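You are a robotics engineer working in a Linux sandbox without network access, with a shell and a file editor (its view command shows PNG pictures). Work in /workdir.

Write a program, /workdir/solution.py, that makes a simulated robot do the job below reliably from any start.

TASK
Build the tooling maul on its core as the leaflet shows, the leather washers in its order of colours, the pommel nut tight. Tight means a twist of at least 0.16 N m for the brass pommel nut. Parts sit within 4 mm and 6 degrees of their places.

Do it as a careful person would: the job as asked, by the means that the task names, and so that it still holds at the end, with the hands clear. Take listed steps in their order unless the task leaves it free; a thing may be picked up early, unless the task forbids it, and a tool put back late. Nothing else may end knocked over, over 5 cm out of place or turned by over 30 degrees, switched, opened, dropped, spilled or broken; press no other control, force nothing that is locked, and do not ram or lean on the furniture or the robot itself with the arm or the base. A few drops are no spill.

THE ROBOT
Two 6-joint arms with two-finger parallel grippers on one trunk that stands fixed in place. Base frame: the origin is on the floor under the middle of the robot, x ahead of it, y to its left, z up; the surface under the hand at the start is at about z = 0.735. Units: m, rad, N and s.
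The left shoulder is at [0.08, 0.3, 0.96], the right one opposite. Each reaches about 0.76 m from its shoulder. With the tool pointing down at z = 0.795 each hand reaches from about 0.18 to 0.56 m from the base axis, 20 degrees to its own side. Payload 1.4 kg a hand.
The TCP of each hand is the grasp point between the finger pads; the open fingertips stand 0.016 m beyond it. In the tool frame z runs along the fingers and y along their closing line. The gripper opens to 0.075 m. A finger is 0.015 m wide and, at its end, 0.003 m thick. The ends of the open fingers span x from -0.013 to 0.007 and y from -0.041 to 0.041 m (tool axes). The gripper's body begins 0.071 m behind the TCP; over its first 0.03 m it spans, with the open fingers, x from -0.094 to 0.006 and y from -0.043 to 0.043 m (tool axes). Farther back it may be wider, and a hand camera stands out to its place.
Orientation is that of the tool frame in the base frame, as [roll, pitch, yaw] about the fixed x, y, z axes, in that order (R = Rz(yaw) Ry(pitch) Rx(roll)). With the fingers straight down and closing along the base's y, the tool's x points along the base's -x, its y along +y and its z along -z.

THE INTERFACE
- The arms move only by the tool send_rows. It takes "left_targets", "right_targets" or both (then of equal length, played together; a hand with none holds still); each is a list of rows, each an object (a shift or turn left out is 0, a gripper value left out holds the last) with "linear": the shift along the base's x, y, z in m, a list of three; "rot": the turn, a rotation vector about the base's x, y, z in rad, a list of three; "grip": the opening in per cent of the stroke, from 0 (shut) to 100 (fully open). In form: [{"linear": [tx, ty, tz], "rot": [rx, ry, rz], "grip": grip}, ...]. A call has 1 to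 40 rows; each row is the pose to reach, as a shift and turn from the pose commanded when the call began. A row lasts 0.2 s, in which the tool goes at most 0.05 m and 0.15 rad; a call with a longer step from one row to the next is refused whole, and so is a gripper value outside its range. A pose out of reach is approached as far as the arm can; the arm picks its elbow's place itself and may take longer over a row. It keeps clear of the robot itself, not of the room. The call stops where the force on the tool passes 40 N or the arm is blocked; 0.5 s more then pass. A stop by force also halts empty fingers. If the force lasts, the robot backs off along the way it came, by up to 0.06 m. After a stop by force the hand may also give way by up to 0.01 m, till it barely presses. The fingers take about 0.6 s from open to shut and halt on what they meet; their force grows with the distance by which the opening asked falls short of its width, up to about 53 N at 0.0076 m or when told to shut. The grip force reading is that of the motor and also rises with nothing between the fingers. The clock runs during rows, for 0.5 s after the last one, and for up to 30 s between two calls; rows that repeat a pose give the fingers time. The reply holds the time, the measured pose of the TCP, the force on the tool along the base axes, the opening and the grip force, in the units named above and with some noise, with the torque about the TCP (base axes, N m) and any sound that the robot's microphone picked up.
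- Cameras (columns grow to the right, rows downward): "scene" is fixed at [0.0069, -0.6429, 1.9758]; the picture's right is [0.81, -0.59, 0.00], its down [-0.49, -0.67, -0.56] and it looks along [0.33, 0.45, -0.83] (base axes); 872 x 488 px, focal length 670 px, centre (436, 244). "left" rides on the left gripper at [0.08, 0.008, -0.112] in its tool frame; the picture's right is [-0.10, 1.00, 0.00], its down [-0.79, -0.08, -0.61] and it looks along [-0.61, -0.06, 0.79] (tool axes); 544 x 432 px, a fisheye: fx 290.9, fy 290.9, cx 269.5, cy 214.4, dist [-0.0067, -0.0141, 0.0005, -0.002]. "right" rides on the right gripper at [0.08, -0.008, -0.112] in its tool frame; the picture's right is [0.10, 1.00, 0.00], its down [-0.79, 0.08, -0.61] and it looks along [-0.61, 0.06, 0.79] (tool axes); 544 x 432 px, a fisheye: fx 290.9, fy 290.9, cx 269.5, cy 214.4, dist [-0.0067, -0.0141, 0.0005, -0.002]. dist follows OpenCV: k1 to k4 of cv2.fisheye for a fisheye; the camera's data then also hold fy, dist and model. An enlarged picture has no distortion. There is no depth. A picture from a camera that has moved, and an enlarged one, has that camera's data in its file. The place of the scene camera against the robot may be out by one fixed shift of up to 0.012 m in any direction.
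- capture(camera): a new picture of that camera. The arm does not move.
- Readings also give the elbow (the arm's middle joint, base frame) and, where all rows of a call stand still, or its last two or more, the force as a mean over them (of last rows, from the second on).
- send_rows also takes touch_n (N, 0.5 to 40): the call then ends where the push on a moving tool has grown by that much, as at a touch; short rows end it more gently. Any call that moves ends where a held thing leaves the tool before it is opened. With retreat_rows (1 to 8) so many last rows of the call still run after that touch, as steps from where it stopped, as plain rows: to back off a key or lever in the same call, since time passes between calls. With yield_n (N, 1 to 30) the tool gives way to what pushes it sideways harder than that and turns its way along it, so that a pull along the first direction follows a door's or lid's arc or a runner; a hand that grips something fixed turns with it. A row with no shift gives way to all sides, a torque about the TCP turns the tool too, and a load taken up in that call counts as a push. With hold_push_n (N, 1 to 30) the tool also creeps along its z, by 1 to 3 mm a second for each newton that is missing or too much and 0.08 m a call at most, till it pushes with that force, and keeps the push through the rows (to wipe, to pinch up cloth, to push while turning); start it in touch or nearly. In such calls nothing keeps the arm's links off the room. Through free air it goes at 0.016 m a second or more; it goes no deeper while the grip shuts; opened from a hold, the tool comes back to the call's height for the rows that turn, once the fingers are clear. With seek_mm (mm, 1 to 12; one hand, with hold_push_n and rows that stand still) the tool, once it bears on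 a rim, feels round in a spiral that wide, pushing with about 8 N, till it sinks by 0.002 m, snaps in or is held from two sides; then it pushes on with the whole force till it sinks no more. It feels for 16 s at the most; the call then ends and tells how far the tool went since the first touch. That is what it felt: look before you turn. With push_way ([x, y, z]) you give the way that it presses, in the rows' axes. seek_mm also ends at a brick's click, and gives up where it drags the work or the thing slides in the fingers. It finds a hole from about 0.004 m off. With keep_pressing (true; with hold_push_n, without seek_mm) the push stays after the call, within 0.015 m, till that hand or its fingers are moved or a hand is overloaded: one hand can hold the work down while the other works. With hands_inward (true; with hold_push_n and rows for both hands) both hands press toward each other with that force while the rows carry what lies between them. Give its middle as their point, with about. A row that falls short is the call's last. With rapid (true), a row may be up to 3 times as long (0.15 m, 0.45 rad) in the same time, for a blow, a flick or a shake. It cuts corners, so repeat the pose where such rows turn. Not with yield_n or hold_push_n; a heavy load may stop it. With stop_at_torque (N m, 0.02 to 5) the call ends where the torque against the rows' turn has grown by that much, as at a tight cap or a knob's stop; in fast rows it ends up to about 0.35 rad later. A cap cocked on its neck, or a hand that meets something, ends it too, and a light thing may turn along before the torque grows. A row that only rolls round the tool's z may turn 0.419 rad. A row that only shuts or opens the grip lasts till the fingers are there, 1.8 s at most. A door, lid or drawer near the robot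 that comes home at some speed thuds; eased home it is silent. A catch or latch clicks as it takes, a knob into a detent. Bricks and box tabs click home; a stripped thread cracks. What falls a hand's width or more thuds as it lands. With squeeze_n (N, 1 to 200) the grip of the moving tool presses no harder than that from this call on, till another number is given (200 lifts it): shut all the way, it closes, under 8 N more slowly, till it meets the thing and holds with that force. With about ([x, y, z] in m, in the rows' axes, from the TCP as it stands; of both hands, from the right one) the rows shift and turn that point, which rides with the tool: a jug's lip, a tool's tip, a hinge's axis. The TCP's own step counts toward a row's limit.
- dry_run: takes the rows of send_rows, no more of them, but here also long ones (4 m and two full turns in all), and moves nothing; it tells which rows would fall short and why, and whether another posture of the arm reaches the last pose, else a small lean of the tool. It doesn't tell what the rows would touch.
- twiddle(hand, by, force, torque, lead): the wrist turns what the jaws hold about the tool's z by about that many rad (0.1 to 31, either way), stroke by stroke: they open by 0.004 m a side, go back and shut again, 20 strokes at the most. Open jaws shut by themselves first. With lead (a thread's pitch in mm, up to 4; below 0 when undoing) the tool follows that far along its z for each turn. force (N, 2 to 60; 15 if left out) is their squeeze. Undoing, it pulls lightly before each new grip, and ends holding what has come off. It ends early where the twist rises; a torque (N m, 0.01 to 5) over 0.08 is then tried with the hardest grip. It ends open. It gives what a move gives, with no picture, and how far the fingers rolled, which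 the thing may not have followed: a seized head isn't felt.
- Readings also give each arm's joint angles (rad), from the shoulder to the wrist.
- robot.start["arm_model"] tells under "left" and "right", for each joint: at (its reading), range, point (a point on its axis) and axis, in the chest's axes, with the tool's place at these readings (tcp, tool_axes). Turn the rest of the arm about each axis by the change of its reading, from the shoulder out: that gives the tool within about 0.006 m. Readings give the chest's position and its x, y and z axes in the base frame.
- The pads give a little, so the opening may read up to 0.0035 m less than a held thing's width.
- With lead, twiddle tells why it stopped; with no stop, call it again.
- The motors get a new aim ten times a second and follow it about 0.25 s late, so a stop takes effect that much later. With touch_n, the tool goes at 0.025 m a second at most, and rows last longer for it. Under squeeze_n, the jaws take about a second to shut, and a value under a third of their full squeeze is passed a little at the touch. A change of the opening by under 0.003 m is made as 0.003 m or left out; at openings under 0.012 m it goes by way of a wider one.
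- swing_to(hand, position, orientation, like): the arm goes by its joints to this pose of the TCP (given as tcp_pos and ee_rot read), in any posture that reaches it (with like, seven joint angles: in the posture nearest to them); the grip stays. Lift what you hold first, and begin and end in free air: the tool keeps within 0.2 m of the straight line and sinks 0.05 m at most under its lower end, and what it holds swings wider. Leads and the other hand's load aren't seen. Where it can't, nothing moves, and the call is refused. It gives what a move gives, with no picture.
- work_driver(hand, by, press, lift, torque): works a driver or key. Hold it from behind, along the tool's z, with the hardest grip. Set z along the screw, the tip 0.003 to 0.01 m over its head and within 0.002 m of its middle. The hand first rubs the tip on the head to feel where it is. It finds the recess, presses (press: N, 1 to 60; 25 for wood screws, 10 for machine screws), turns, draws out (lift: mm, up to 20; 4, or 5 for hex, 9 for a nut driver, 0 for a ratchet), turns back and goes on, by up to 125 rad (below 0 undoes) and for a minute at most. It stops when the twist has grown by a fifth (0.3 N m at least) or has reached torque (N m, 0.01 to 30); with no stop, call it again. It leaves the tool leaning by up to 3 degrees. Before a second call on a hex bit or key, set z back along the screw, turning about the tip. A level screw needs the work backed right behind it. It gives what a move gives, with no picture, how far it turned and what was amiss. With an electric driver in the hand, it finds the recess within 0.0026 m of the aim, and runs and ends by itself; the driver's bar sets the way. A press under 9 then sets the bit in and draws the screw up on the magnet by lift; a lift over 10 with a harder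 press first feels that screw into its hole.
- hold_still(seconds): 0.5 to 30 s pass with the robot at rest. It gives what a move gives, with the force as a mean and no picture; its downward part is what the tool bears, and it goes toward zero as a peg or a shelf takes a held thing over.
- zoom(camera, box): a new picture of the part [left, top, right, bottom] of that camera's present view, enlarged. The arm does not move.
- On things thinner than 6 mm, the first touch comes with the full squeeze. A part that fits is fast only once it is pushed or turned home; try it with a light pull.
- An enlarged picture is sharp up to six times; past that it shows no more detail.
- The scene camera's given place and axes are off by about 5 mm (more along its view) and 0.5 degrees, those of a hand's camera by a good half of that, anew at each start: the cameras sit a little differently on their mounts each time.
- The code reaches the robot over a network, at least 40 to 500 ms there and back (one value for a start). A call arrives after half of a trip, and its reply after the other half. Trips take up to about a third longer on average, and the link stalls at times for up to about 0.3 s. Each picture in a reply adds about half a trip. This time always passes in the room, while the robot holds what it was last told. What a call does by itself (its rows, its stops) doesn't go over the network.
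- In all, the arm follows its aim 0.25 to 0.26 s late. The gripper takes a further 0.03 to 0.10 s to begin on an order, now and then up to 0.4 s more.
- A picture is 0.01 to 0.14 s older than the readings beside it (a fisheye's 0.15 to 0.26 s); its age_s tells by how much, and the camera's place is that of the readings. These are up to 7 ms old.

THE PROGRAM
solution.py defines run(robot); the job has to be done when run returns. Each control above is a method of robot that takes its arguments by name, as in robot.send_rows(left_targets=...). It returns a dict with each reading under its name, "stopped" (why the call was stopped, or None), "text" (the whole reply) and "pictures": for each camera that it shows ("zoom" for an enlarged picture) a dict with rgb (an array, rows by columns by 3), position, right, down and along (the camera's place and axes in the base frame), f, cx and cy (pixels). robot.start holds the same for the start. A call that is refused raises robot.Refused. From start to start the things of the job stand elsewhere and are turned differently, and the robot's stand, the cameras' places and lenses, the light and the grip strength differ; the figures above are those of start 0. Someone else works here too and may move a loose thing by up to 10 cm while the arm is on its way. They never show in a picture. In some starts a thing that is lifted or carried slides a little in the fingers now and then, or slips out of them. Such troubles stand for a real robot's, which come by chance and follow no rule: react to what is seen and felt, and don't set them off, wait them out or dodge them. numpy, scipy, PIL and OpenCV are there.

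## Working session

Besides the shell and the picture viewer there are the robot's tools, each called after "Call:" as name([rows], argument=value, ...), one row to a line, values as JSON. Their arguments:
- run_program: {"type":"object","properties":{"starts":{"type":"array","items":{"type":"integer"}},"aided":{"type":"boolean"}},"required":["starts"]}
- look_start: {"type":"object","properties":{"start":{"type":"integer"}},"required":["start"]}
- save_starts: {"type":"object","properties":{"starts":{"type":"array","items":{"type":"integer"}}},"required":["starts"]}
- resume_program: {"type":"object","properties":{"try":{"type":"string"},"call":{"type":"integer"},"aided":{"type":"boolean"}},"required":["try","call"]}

Start 0 reads:
time_s: 0.0
left_tcp_pos: [0.3999, 0.2991, 0.8852]
left_ee_rot: [-3.135, 0.005, 3.136]
left_contact_force: [-0.7, -0.9, -0.6]
left_wrist_torque: [0.0, 0.0, 0.04]
left_grip_width: 0.0751
left_gripper_force: 0.1
left_joint angles: [0.0, 0.473, 0.0, 1.618, 1.047, 1.564, -0.005]
left_elbow: [0.2001, 0.2999, 1.195]
right_tcp_pos: [0.4, -0.3008, 0.8846]
right_ee_rot: [-3.138, 0.007, -3.134]
right_contact_force: [-0.3, 0.1, -0.1]
right_wrist_torque: [0.02, 0.02, 0.01]
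right_grip_width: 0.0751
right_gripper_force: 0.1
right_joint angles: [0.002, 0.471, 0.0, 1.621, 1.042, 1.574, -0.005]
right_elbow: [0.2001, -0.3, 1.195]
chest position: [0.0001, -0.0, 0.9599]
chest axes: [[1.0, 0.0, 0.0], [0.0, 1.0, 0.0], [0.0, 0.0, 1.0]]
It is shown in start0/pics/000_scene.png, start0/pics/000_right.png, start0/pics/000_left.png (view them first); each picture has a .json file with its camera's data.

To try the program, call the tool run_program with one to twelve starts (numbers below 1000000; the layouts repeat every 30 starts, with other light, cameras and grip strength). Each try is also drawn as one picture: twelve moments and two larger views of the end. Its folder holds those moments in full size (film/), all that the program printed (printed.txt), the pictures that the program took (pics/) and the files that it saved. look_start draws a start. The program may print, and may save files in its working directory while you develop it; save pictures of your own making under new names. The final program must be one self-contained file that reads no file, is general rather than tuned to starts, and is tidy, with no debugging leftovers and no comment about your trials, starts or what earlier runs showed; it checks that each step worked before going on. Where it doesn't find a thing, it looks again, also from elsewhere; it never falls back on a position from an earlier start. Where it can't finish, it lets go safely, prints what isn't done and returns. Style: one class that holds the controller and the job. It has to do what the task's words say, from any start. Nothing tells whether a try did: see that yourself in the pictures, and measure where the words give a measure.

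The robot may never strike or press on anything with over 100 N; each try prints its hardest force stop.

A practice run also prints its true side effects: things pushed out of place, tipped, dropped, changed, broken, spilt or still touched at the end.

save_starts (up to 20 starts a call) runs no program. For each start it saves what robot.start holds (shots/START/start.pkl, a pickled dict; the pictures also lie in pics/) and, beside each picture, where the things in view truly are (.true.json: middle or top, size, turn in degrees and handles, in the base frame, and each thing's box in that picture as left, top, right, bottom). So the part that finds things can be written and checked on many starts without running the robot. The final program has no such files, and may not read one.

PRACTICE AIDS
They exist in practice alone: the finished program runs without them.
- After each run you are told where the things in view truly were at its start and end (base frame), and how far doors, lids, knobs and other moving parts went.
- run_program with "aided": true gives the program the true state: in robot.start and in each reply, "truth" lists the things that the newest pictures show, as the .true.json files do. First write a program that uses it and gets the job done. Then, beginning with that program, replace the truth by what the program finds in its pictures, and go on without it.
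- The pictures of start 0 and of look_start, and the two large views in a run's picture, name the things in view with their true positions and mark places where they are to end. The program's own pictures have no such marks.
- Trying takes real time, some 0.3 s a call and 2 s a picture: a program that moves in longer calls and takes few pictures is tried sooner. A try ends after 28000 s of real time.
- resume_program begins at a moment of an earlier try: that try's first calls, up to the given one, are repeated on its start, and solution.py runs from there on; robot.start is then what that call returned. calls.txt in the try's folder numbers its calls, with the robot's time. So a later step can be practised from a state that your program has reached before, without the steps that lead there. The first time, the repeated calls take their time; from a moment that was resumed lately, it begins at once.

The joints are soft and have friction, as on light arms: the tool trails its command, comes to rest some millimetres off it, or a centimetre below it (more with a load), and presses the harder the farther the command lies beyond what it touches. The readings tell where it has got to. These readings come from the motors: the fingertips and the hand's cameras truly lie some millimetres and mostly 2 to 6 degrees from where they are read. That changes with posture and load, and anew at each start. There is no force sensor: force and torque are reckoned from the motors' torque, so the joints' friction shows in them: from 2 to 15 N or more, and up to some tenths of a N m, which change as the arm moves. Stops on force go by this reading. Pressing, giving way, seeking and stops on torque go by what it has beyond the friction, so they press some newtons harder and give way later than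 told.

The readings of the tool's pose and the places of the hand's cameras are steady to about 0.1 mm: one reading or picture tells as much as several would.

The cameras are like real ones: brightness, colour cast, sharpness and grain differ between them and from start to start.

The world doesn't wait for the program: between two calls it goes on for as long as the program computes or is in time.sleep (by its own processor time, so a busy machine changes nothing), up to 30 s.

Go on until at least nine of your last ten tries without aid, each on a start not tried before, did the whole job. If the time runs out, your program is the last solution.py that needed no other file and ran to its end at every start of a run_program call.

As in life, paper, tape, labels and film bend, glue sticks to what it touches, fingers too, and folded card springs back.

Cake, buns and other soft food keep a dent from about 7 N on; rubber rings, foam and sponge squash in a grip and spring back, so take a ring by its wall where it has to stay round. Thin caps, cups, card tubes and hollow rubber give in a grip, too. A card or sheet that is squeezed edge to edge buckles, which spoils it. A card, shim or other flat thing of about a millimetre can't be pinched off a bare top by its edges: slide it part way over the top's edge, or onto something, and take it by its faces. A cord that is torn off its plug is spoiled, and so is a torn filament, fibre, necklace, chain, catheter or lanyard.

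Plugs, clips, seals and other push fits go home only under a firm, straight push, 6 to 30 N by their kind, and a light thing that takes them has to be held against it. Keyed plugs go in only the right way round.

```bash
cd /workdir; ls -laR . | head -50; cat start0/pics/*.json; nproc; free -g; python3 -c "import cv2, scipy, numpy; print(cv2.__version__, scipy.__version__, numpy.__version__)"; python3 --version; pip list 2>/dev/null
```

```text
.:
total 16
drwxr-xr-x  4 agent agent 4096 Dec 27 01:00 .
drwxr-xr-x 22 root  root  4096 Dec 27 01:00 ..
drwxr-xr-x  2 agent agent 4096 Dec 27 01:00 pics
drwxr-xr-x  3 agent agent 4096 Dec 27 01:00 start0

./pics:
total 8
drwxr-xr-x 2 agent agent 4096 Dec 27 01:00 .
drwxr-xr-x 4 agent agent 4096 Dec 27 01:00 ..

./start0:
total 12
drwxr-xr-x 3 agent agent 4096 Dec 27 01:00 .
drwxr-xr-x 4 agent agent 4096 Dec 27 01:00 ..
drwxr-xr-x 2 agent agent 4096 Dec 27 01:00 pics

./start0/pics:
total 1328
drwxr-xr-x 2 agent agent   4096 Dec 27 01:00 .
drwxr-xr-x 3 agent agent   4096 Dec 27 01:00 ..
-rw-r--r-- 1 agent agent    275 Jan  1  1970 000_left.json
-rw-r--r-- 1 agent agent 353706 Jan  1  1970 000_left.png
-rw-r--r-- 1 agent agent    276 Jan  1  1970 000_right.json
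-rw-r--r-- 1 agent agent 365136 Jan  1  1970 000_right.png
-rw-r--r-- 1 agent agent    199 Jan  1  1970 000_scene.json
-rw-r--r-- 1 agent agent 611027 Jan  1  1970 000_scene.png
{"position": [0.3182, 0.3076, 0.9968], "right": [0.1028, 0.9947, -0.0071], "down": [0.783, -0.0766, 0.6173], "along": [0.6134, -0.069, -0.7867], "f": 290.9, "cx": 269.5, "cy": 214.4, "fy": 290.9, "dist": [-0.0067, -0.0141, 0.0005, -0.002], "model": "fisheye", "age_s": 0.183}{"position": [0.3179, -0.3075, 0.9965], "right": [-0.1041, 0.9945, -0.0059], "down": [0.7812, 0.0855, 0.6183], "along": [0.6154, 0.0598, -0.786], "f": 290.9, "cx": 269.5, "cy": 214.4, "fy": 290.9, "dist": [-0.0067, -0.0141, 0.0005, -0.002], "model": "fisheye", "age_s": 0.217}{"position": [0.0069, -0.6429, 1.9758], "right": [0.8099, -0.5866, 0.0], "down": [-0.4876, -0.6731, -0.5561], "along": [0.3262, 0.4503, -0.8311], "f": 670.4, "cx": 436.0, "cy": 244.0, "age_s": 0.118}2
               total        used        free      shared  buff/cache   available
Mem:               3           0           3           0           0           3
Swap:              0           0           0
4.12.0 1.16.1 2.3.5
Python 3.13.15
```

View /workdir/start0/pics/000_scene.png

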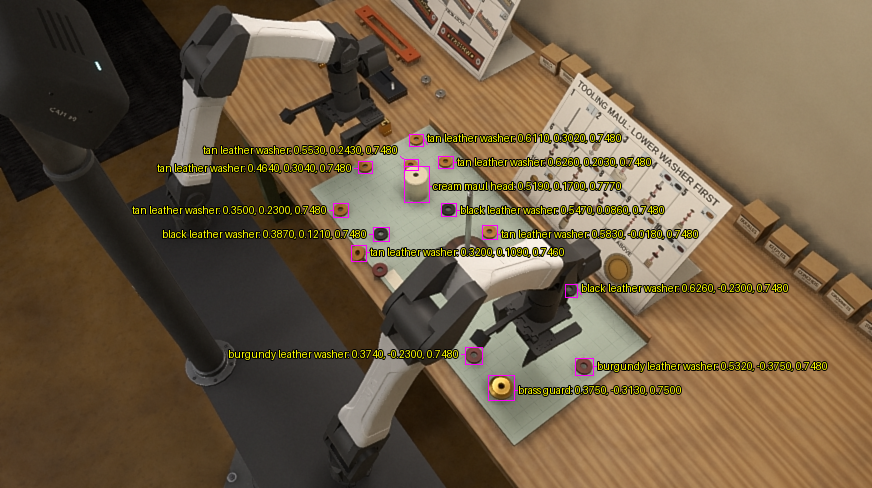

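View /workdir/start0/pics/000_right.png

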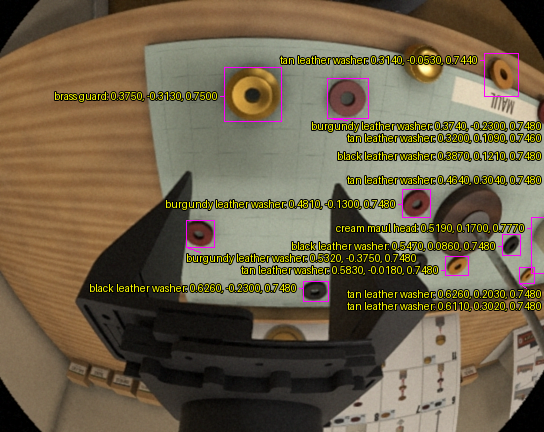

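View /workdir/start0/pics/000_left.png

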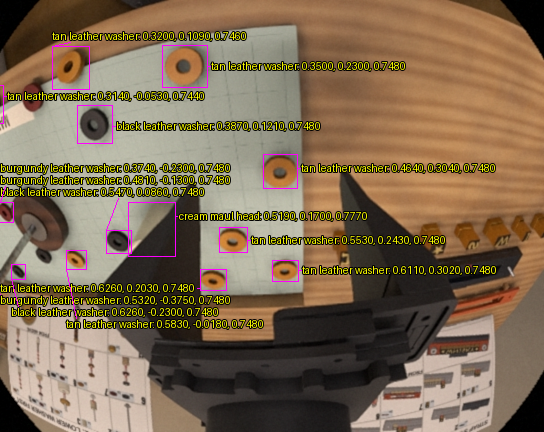

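Call:
save_starts(starts=[0,1,2,3,4,5,6,7,8,9,10,11,12,13,14,15,16,17,18,19])

```text
shots/0: start.pkl, pics/000_scene.true.json, pics/000_right.true.json, pics/000_left.true.json
shots/1: start.pkl, pics/000_scene.true.json, pics/000_right.true.json, pics/000_left.true.json
shots/2: start.pkl, pics/000_scene.true.json, pics/000_right.true.json, pics/000_left.true.json
shots/3: start.pkl, pics/000_scene.true.json, pics/000_right.true.json, pics/000_left.true.json
shots/4: start.pkl, pics/000_scene.true.json, pics/000_right.true.json, pics/000_left.true.json
shots/5: start.pkl, pics/000_scene.true.json, pics/000_right.true.json, pics/000_left.true.json
shots/6: start.pkl, pics/000_scene.true.json, pics/000_right.true.json, pics/000_left.true.json
shots/7: start.pkl, pics/000_scene.true.json, pics/000_right.true.json, pics/000_left.true.json
shots/8: start.pkl, pics/000_scene.true.json, pics/000_right.true.json, pics/000_left.true.json
shots/9: start.pkl, pics/000_scene.true.json, pics/000_right.true.json, pics/000_left.true.json
shots/10: start.pkl, pics/000_scene.true.json, pics/000_right.true.json, pics/000_left.true.json
shots/11: start.pkl, pics/000_scene.true.json, pics/000_right.true.json, pics/000_left.true.json
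shots/12: start.pkl, pics/000_scene.true.json, pics/000_right.true.json, pics/000_left.true.json
shots/13: start.pkl, pics/000_scene.true.json, pics/000_right.true.json, pics/000_left.true.json
shots/14: start.pkl, pics/000_scene.true.json, pics/000_right.true.json, pics/000_left.true.json
shots/15: start.pkl, pics/000_scene.true.json, pics/000_right.true.json, pics/000_left.true.json
shots/16: start.pkl, pics/000_scene.true.json, pics/000_right.true.json, pics/000_left.true.json
shots/17: start.pkl, pics/000_scene.true.json, pics/000_right.true.json, pics/000_left.true.json
shots/18: start.pkl, pics/000_scene.true.json, pics/000_right.true.json, pics/000_left.true.json
shots/19: start.pkl, pics/000_scene.true.json, pics/000_right.true.json, pics/000_left.true.json
```

Call:
look_start(start=1)

```text
time_s: 0.0
left_tcp_pos: [0.3997, 0.2997, 0.8856]
left_ee_rot: [-3.136, 0.005, 3.138]
left_contact_force: [-1.4, -0.2, 1.0]
left_wrist_torque: [0.0, 0.0, -0.01]
left_grip_width: 0.075
left_gripper_force: 0.0
left_joint angles: [-0.002, 0.471, 0.0, 1.616, 1.049, 1.566, -0.005]
left_elbow: [0.1998, 0.3001, 1.1949]
right_tcp_pos: [0.3992, -0.301, 0.8846]
right_ee_rot: [-3.136, 0.003, -3.136]
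right_contact_force: [-0.8, -0.3, 0.2]
right_wrist_torque: [0.0, 0.0, -0.02]
right_grip_width: 0.075
right_gripper_force: 0.0
right_joint angles: [0.0, 0.473, 0.0, 1.62, 1.047, 1.576, -0.005]
right_elbow: [0.2002, -0.3, 1.1951]
chest position: [0.0001, -0.0, 0.96]
chest axes: [[1.0, 0.0, 0.0], [0.0, 1.0, 0.0], [0.0, 0.0, 1.0]]
pictures: runs/002_start1/pics/000_scene.png, runs/002_start1/pics/000_right.png, runs/002_start1/pics/000_left.png
```

```bash
cd /workdir; ls -R shots/0 runs; cat shots/0/pics/000_scene.true.json; echo; python3 -c "
import pickle
d=pickle.load(open('shots/0/start.pkl','rb'))
for k,v in d.items():
    if k=='pictures':
        for c,p in v.items(): print(c,{a:(b if a!='rgb' else b.shape) for a,b in p.items()})
    else: print(k,':',v)
"
```

```text
runs:
002_start1

runs/002_start1:
pics

runs/002_start1/pics:
000_left.json
000_left.png
000_right.json
000_right.png
000_scene.json
000_scene.png

shots/0:
pics
start.pkl

shots/0/pics:
000_left.json
000_left.png
000_left.true.json
000_right.json
000_right.png
000_right.true.json
000_scene.json
000_scene.png
000_scene.true.json
{"time_s": 0.0, "things": [{"name": "cream maul head", "centre": [0.519, 0.17, 0.777], "size": [0.055, 0.054, 0.066], "yaw": -71.0, "tilt": 0, "foot_top_z": [0.744, 0.81], "box": [404, 166, 429, 202]}, {"name": "brass guard", "centre": [0.375, -0.313, 0.75], "size": [0.048, 0.048, 0.012], "yaw": -64.0, "tilt": 0, "foot_top_z": [0.744, 0.756], "box": [488, 375, 514, 400]}, {"name": "black leather washer", "centre": [0.547, 0.086, 0.748], "size": [0.034, 0.034, 0.008], "yaw": 32.0, "tilt": 0, "foot_top_z": [0.744, 0.752], "box": [441, 203, 456, 216]}, {"name": "burgundy leather washer", "centre": [0.481, -0.13, 0.748], "size": [0.034, 0.034, 0.008], "yaw": 169.0, "tilt": 0, "foot_top_z":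 [0.744, 0.752]}, {"name": "tan leather washer", "centre": [0.553, 0.243, 0.748], "size": [0.034, 0.034, 0.008], "yaw": -18.0, "tilt": 0, "foot_top_z": [0.744, 0.752], "box": [404, 159, 418, 170]}, {"name": "tan leather washer", "centre": [0.314, -0.053, 0.744], "size": [0.034, 0.034, 0.008], "yaw": -110.0, "tilt": 21, "foot_top_z": [0.733, 0.756]}, {"name": "tan leather washer", "centre": [0.626, 0.203, 0.748], "size": [0.034, 0.034, 0.008], "yaw": 105.0, "tilt": 0, "foot_top_z": [0.744, 0.752], "box": [438, 156, 453, 168]}, {"name": "burgundy leather washer", "centre": [0.532, -0.375, 0.748], "size": [0.034, 0.034, 0.008], "yaw": 100.0, "tilt": 0, "foot_top_z": [0.744, 0.752], "box": [575, 358, 593, 375]}, {"name": "black leather washer", "centre": [0.387, 0.121, 0.748], "size": [0.034, 0.034, 0.008], "yaw": -137.0, "tilt": 0, "foot_top_z": [0.744, 0.752], "box": [373, 227, 389, 241]}, {"name": "tan leather washer", "centre": [0.464, 0.304, 0.748], "size": [0.034, 0.034, 0.008], "yaw": 76.0, "tilt": 0, "foot_top_z": [0.744, 0.752], "box": [358, 161, 372, 173]}, {"name": "tan leather washer", "centre": [0.35, 0.23, 0.748], "size": [0.034, 0.034, 0.008], "yaw": 76.0, "tilt": 0, "foot_top_z": [0.744, 0.752], "box": [333, 203, 348, 217]}, {"name": "black leather washer", "centre": [0.626, -0.23, 0.748], "size": [0.034, 0.034, 0.008], "yaw": -97.0, "tilt": 0, "foot_top_z": [0.744, 0.752], "box": [565, 284, 577, 297]}, {"name": "burgundy leather washer", "centre": [0.374, -0.23, 0.748], "size": [0.034, 0.034, 0.008], "yaw": 110.0, "tilt": 0, "foot_top_z": [0.744, 0.752], "box": [465, 347, 482, 364]}, {"name": "tan leather washer", "centre": [0.611, 0.302, 0.748], "size": [0.034, 0.034, 0.008], "yaw": -100.0, "tilt": 0, "foot_top_z": [0.744, 0.752], "box": [409, 134, 423, 146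]}, {"name": "tan leather washer", "centre": [0.583, -0.018, 0.748], "size": [0.034, 0.034, 0.008], "yaw": -171.0, "tilt": 0, "foot_top_z": [0.744, 0.752], "box": [482, 225, 497, 239]}, {"name": "tan leather washer", "centre": [0.32, 0.109, 0.746], "size": [0.034, 0.034, 0.008], "yaw": 159.0, "tilt": 28, "foot_top_z": [0.732, 0.76], "box": [351, 245, 366, 261]}]}
stopped : None
text : time_s: 0.0
left_tcp_pos: [0.3999, 0.2991, 0.8852]
left_ee_rot: [-3.135, 0.005, 3.136]
left_contact_force: [-0.7, -0.9, -0.6]
left_wrist_torque: [0.0, 0.0, 0.04]
left_grip_width: 0.0751
left_gripper_force: 0.1
left_joint angles: [0.0, 0.473, 0.0, 1.618, 1.047, 1.564, -0.005]
left_elbow: [0.2001, 0.2999, 1.195]
right_tcp_pos: [0.4, -0.3008, 0.8846]
right_ee_rot: [-3.138, 0.007, -3.134]
right_contact_force: [-0.3, 0.1, -0.1]
right_wrist_torque: [0.02, 0.02, 0.01]
right_grip_width: 0.0751
right_gripper_force: 0.1
right_joint angles: [0.002, 0.471, 0.0, 1.621, 1.042, 1.574, -0.005]
right_elbow: [0.2001, -0.3, 1.195]
chest position: [0.0001, -0.0, 0.9599]
chest axes: [[1.0, 0.0, 0.0], [0.0, 1.0, 0.0], [0.0, 0.0, 1.0]]
time_s : 0.0
left_tcp_pos : [0.3999, 0.2991, 0.8852]
left_ee_rot : [-3.135, 0.005, 3.136]
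left_contact_force : [-0.7, -0.9, -0.6]
left_wrist_torque : [0.0, 0.0, 0.04]
left_grip_width : 0.0751
left_gripper_force : 0.1
left_joint angles : [0.0, 0.473, 0.0, 1.618, 1.047, 1.564, -0.005]
left_elbow : [0.2001, 0.2999, 1.195]
right_tcp_pos : [0.4, -0.3008, 0.8846]
right_ee_rot : [-3.138, 0.007, -3.134]
right_contact_force : [-0.3, 0.1, -0.1]
right_wrist_torque : [0.02, 0.02, 0.01]
right_grip_width : 0.0751
right_gripper_force : 0.1
right_joint angles : [0.002, 0.471, 0.0, 1.621, 1.042, 1.574, -0.005]
right_elbow : [0.2001, -0.3, 1.195]
chest position : [0.0001, -0.0, 0.9599]
chest axes : [[1.0, 0.0, 0.0], [0.0, 1.0, 0.0], [0.0, 0.0, 1.0]]
scene {'position': array([ 0.0069, -0.6429,  1.9758]), 'right': array([ 0.8099, -0.5866,  0.    ]), 'down': array([-0.4876, -0.6731, -0.5561]), 'along': array([ 0.3262,  0.4503, -0.8311]), 'f': 670.4, 'cx': 436.0, 'cy': 244.0, 'age_s': 0.118, 'rgb': (488, 872, 3)}
right {'position': array([ 0.3179, -0.3075,  0.9965]), 'right': array([-0.1041,  0.9945, -0.0059]), 'down': array([0.7812, 0.0855, 0.6183]), 'along': array([ 0.6154,  0.0598, -0.786 ]), 'f': 290.9, 'cx': 269.5, 'cy': 214.4, 'fy': 290.9, 'dist': array([-0.0067, -0.0141,  0.0005, -0.002 ]), 'model': 'fisheye', 'age_s': 0.217, 'rgb': (432, 544, 3)}
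left {'position': array([0.3182, 0.3076, 0.9968]), 'right': array([ 0.1028,  0.9947, -0.0071]), 'down': array([ 0.783 , -0.0766,  0.6173]), 'along': array([ 0.6134, -0.069 , -0.7867]), 'f': 290.9, 'cx': 269.5, 'cy': 214.4, 'fy': 290.9, 'dist': array([-0.0067, -0.0141,  0.0005, -0.002 ]), 'model': 'fisheye', 'age_s': 0.183, 'rgb': (432, 544, 3)}
arm_model : {'left': {'at': [0.0, 0.47229, 0.0, 1.61757, 1.04667, 1.56434, -0.00471], 'range': [[-2.58309, 3.01942], [-1.53589, 2.05949], [0.0, 0.0], [0.03491, 3.05433], [-1.53589, 1.53589], [0.03491, 3.10669], [-2.05949, 2.05949]], 'point': [[0.06, 0.3, -0.0409], [0.08, 0.3, 0.0], [0.08, 0.3, 0.0], [0.2001, 0.3, 0.2351], [0.4426, 0.3, 0.1657], [0.4825, 0.3, 0.0919], [0.4432, 0.2998, 0.0564]], 'axis': [[0.0, 0.0, -1.0], [-0.0001, 1.0, 0.0], [0.0, 0.0, 0.0], [-0.0001, 1.0, 0.0], [-0.0001, 1.0, 0.0], [1.0, 0.0001, 0.0051], [-0.0051, 0.0065, 1.0]], 'slides': [False, False, False, False, False, False, False], 'tcp': [0.3998, 0.2991, -0.0749], 'tool_axes': [[-1.0, 0.0046, -0.0051], [0.0046, 1.0, -0.0065], [0.0051, -0.0065, -1.0]]}, 'right': {'at': [0.00105, 0.47124, 0.0, 1.62106, 1.04196, 1.57481, -0.00611], 'range': [[-2.58309, 3.01942], [-1.53589, 2.05949], [0.0, 0.0], [0.03491, 3.05433], [-1.53589, 1.53589], [0.03491, 3.10669], [-2.05949, 2.05949]], 'point': [[0.06, -0.3, -0.0409], [0.08, -0.3, 0.0], [0.08, -0.3, 0.0], [0.1999, -0.2998, 0.2352], [0.4422, -0.2996, 0.1652], [0.4822, -0.2995, 0.0915], [0.443, -0.2997, 0.0559]], 'axis': [[0.0, 0.0, 1.0], [-0.0011, 1.0, 0.0], [0.0, 0.0, 0.0], [-0.0011, 1.0, 0.0], [-0.0011, 1.0, 0.0], [-1.0, -0.0011, -0.0075], [0.0075, -0.004, -1.0]], 'slides': [False, False, False, False, False, False, False], 'tcp': [0.4, -0.3006, -0.0754], 'tool_axes': [[-0.9999, -0.0071, -0.0074], [-0.0071, 1.0, -0.004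], [0.0075, -0.004, -1.0]]}}
```

View /workdir/runs/002_start1/pics/000_scene.png

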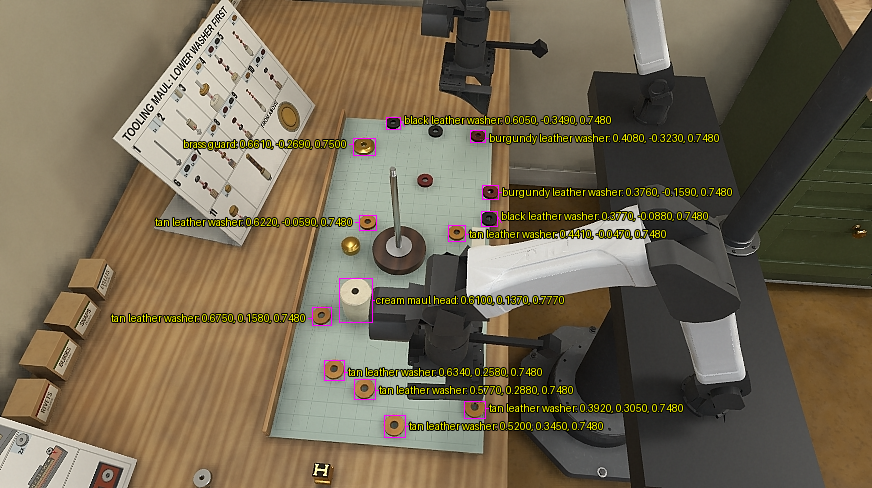

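Call:
save_starts(starts=[20,21,22,23,24,25,26,27,28,29])

```text
shots/20: start.pkl, pics/000_scene.true.json, pics/000_right.true.json, pics/000_left.true.json
shots/21: start.pkl, pics/000_scene.true.json, pics/000_right.true.json, pics/000_left.true.json
shots/22: start.pkl, pics/000_scene.true.json, pics/000_right.true.json, pics/000_left.true.json
shots/23: start.pkl, pics/000_scene.true.json, pics/000_right.true.json, pics/000_left.true.json
shots/24: start.pkl, pics/000_scene.true.json, pics/000_right.true.json, pics/000_left.true.json
shots/25: start.pkl, pics/000_scene.true.json, pics/000_right.true.json, pics/000_left.true.json
shots/26: start.pkl, pics/000_scene.true.json, pics/000_right.true.json, pics/000_left.true.json
shots/27: start.pkl, pics/000_scene.true.json, pics/000_right.true.json, pics/000_left.true.json
shots/28: start.pkl, pics/000_scene.true.json, pics/000_right.true.json, pics/000_left.true.json
shots/29: start.pkl, pics/000_scene.true.json, pics/000_right.true.json, pics/000_left.true.json
```

```bash
cd /workdir; mkdir -p tmp; cat > tmp/mont.py <<'E'
import pickle, numpy as np, cv2, json
for g in range(5):
    ims=[]
    for s in range(g*6,g*6+6):
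        d=pickle.load(open(f'shots/{s}/start.pkl','rb'))
        im=d['pictures']['scene']['rgb'][:,:,::-1].copy()
        cv2.putText(im,str(s),(10,30),0,1,(0,255,255),2)
        ims.append(im)
        p=d['pictures']['scene']
        print(s,p['position'],p['along'],p['f'],im.shape,d['left_tcp_pos'],d['chest position'], d['pictures']['left']['f'], d['pictures']['left']['position'], d['pictures']['left']['rgb'].shape)
    cv2.imwrite(f'tmp/m{g}.png',np.vstack([np.hstack(ims[i:i+2]) for i in (0,2,4)]))
E
python3 tmp/mont.py
```

```text
0 [ 0.0069 -0.6429  1.9758] [ 0.3262  0.4503 -0.8311] 670.4 (488, 872, 3) [0.3999, 0.2991, 0.8852] [0.0001, -0.0, 0.9599] 290.9 [0.3182 0.3076 0.9968] (432, 544, 3)
1 [0.436  0.6169 1.6768] [ 0.0419 -0.5686 -0.8215] 571.3 (488, 872, 3) [0.3997, 0.2997, 0.8856] [0.0001, -0.0, 0.96] 290.9 [0.3187 0.3091 0.9972] (432, 544, 3)
2 [ 0.267  -0.4803  1.6804] [ 0.2312  0.508  -0.8298] 592.4 (488, 872, 3) [0.4001, 0.3008, 0.8846] [0.0001, -0.0002, 0.9599] 290.9 [0.3184 0.3092 0.9959] (432, 544, 3)
3 [0.3593 0.6004 1.6608] [ 0.1118 -0.5163 -0.8491] 554.9 (488, 872, 3) [0.3998, 0.2992, 0.8853] [-0.0, 0.0001, 0.96] 290.9 [0.3195 0.3072 0.9967] (432, 544, 3)
4 [ 0.1793 -0.112   1.8119] [ 0.248   0.1174 -0.9616] 542.2 (488, 872, 3) [0.3998, 0.3003, 0.8854] [-0.0, 0.0002, 0.96] 290.9 [0.3199 0.3085 0.9967] (432, 544, 3)
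5 [-0.4416  0.6608  2.2841] [ 0.5256 -0.3838 -0.7593] 670.4 (488, 872, 3) [0.4001, 0.3014, 0.8852] [-0.0, 0.0, 0.96] 290.9 [0.32   0.3091 0.9968] (432, 544, 3)
6 [ 0.2899 -0.5754  1.6712] [ 0.2339  0.4666 -0.853 ] 620.4 (488, 872, 3) [0.3999, 0.3, 0.8854] [0.0001, -0.0001, 0.9598] 290.9 [0.3209 0.3087 0.9964] (432, 544, 3)
7 [ 0.3831 -0.6768  1.6853] [ 0.0646  0.5884 -0.806 ] 635.8 (488, 872, 3) [0.3997, 0.3001, 0.8853] [-0.0001, 0.0001, 0.9601] 290.9 [0.3197 0.3077 0.9968] (432, 544, 3)
8 [-0.2681  0.829   2.2983] [ 0.4165 -0.4346 -0.7985] 670.4 (488, 872, 3) [0.3993, 0.3011, 0.8854] [-0.0, 0.0, 0.9599] 290.9 [0.3199 0.3087 0.997 ] (432, 544, 3)
9 [0.1239 0.0184 1.7843] [ 0.3385 -0.0378 -0.9402] 614.5 (488, 872, 3) [0.4003, 0.3001, 0.8854] [0.0002, -0.0, 0.9601] 290.9 [0.3198 0.3091 0.9965] (432, 544, 3)
10 [0.1636 0.0791 1.8026] [ 0.321  -0.0882 -0.943 ] 623.7 (488, 872, 3) [0.3976, 0.2999, 0.8861] [0.0001, 0.0001, 0.9598] 290.9 [0.3184 0.309  0.9985] (432, 544, 3)
11 [-0.1461  0.2688  1.6718] [ 0.549  -0.3507 -0.7587] 619.4 (488, 872, 3) [0.4001, 0.3012, 0.8851] [0.0001, 0.0002, 0.9599] 290.9 [0.3198 0.3094 0.9971] (432, 544, 3)
12 [ 0.0988 -0.0753  1.8158] [ 0.3096  0.0489 -0.9496] 595.7 (488, 872, 3) [0.4001, 0.2995, 0.8852] [0.0001, 0.0001, 0.9602] 290.9 [0.3202 0.3087 0.9964] (432, 544, 3)
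13 [0.2733 0.0438 1.8149] [ 0.2426 -0.0468 -0.969 ] 595.5 (488, 872, 3) [0.4006, 0.301, 0.8851] [-0.0, 0.0001, 0.96] 290.9 [0.3203 0.3082 0.9965] (432, 544, 3)
14 [0.071  0.3364 2.1792] [ 0.3212 -0.1817 -0.9294] 670.4 (488, 872, 3) [0.3994, 0.3005, 0.8852] [-0.0001, 0.0, 0.9602] 290.9 [0.3188 0.3072 0.9971] (432, 544, 3)
15 [ 0.2787 -0.0863  1.8698] [ 0.2148  0.1251 -0.9686] 644.0 (488, 872, 3) [0.3992, 0.3001, 0.8854] [0.0001, 0.0001, 0.9601] 290.9 [0.3193 0.308  0.9972] (432, 544, 3)
16 [0.3386 0.6586 1.6364] [ 0.1278 -0.596  -0.7927] 512.1 (488, 872, 3) [0.4, 0.3003, 0.8852] [-0.0, -0.0, 0.96] 290.9 [0.3201 0.3074 0.9968] (432, 544, 3)
17 [0.0827 1.0574 1.6724] [ 0.2641 -0.7264 -0.6346] 670.4 (488, 872, 3) [0.3984, 0.3003, 0.8863] [-0.0001, 0.0, 0.96] 290.9 [0.3186 0.307  0.9985] (432, 544, 3)
18 [ 0.2401 -0.4801  1.7202] [ 0.2962  0.4289 -0.8534] 582.8 (488, 872, 3) [0.3996, 0.2997, 0.8854] [0.0001, -0.0001, 0.9598] 290.9 [0.3181 0.308  0.997 ] (432, 544, 3)
19 [-0.0103  1.1123  2.1132] [ 0.2532 -0.6407 -0.7248] 670.4 (488, 872, 3) [0.399, 0.2988, 0.8855] [-0.0001, 0.0001, 0.96] 290.9 [0.3188 0.3068 0.997 ] (432, 544, 3)
20 [0.0571 0.4519 2.1185] [ 0.3179 -0.2629 -0.9109] 670.4 (488, 872, 3) [0.4001, 0.2989, 0.8853] [-0.0002, -0.0001, 0.9598] 290.9 [0.3205 0.3081 0.9967] (432, 544, 3)
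21 [ 0.3265 -0.5716  1.718 ] [ 0.184   0.5002 -0.8462] 582.0 (488, 872, 3) [0.3996, 0.3006, 0.8858] [-0.0001, -0.0002, 0.96] 290.9 [0.3186 0.3079 0.9973] (432, 544, 3)
22 [0.186  0.3458 2.1461] [ 0.2333 -0.2032 -0.9509] 665.2 (488, 872, 3) [0.3999, 0.2984, 0.8855] [-0.0003, -0.0001, 0.9601] 290.9 [0.3201 0.3072 0.9966] (432, 544, 3)
23 [ 0.302  -0.5928  1.6375] [ 0.1566  0.6051 -0.7806] 630.4 (488, 872, 3) [0.4005, 0.3004, 0.8855] [0.0, 0.0, 0.9601] 290.9 [0.3198 0.3093 0.9968] (432, 544, 3)
24 [0.5893 0.5927 1.708 ] [-0.1405 -0.535  -0.8331] 665.3 (488, 872, 3) [0.4002, 0.3007, 0.8854] [-0.0002, 0.0, 0.9601] 290.9 [0.3186 0.3092 0.9969] (432, 544, 3)
25 [-0.5795  0.8632  1.9994] [ 0.6064 -0.4667 -0.6438] 670.4 (488, 872, 3) [0.3997, 0.3014, 0.8854] [-0.0001, 0.0, 0.96] 290.9 [0.3196 0.3093 0.9966] (432, 544, 3)
26 [-0.2903  0.5123  1.8759] [ 0.5646 -0.363  -0.7413] 670.4 (488, 872, 3) [0.3993, 0.2996, 0.8855] [0.0, 0.0001, 0.9599] 290.9 [0.3195 0.3086 0.9969] (432, 544, 3)
27 [0.0539 0.361  2.2033] [ 0.2281 -0.154  -0.9614] 595.0 (488, 872, 3) [0.3997, 0.2997, 0.8856] [0.0, -0.0002, 0.9601] 290.9 [0.3198 0.3092 0.9969] (432, 544, 3)
28 [-0.0579 -0.5     1.969 ] [ 0.35    0.3754 -0.8583] 670.4 (488, 872, 3) [0.3997, 0.2989, 0.8855] [-0.0, -0.0002, 0.9599] 290.9 [0.3191 0.3088 0.9969] (432, 544, 3)
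29 [-0.2426  1.3059  1.7757] [ 0.4116 -0.7376 -0.5353] 670.4 (488, 872, 3) [0.399, 0.3012, 0.886] [-0.0001, 0.0, 0.9599] 290.9 [0.319  0.308  0.9981] (432, 544, 3)
```

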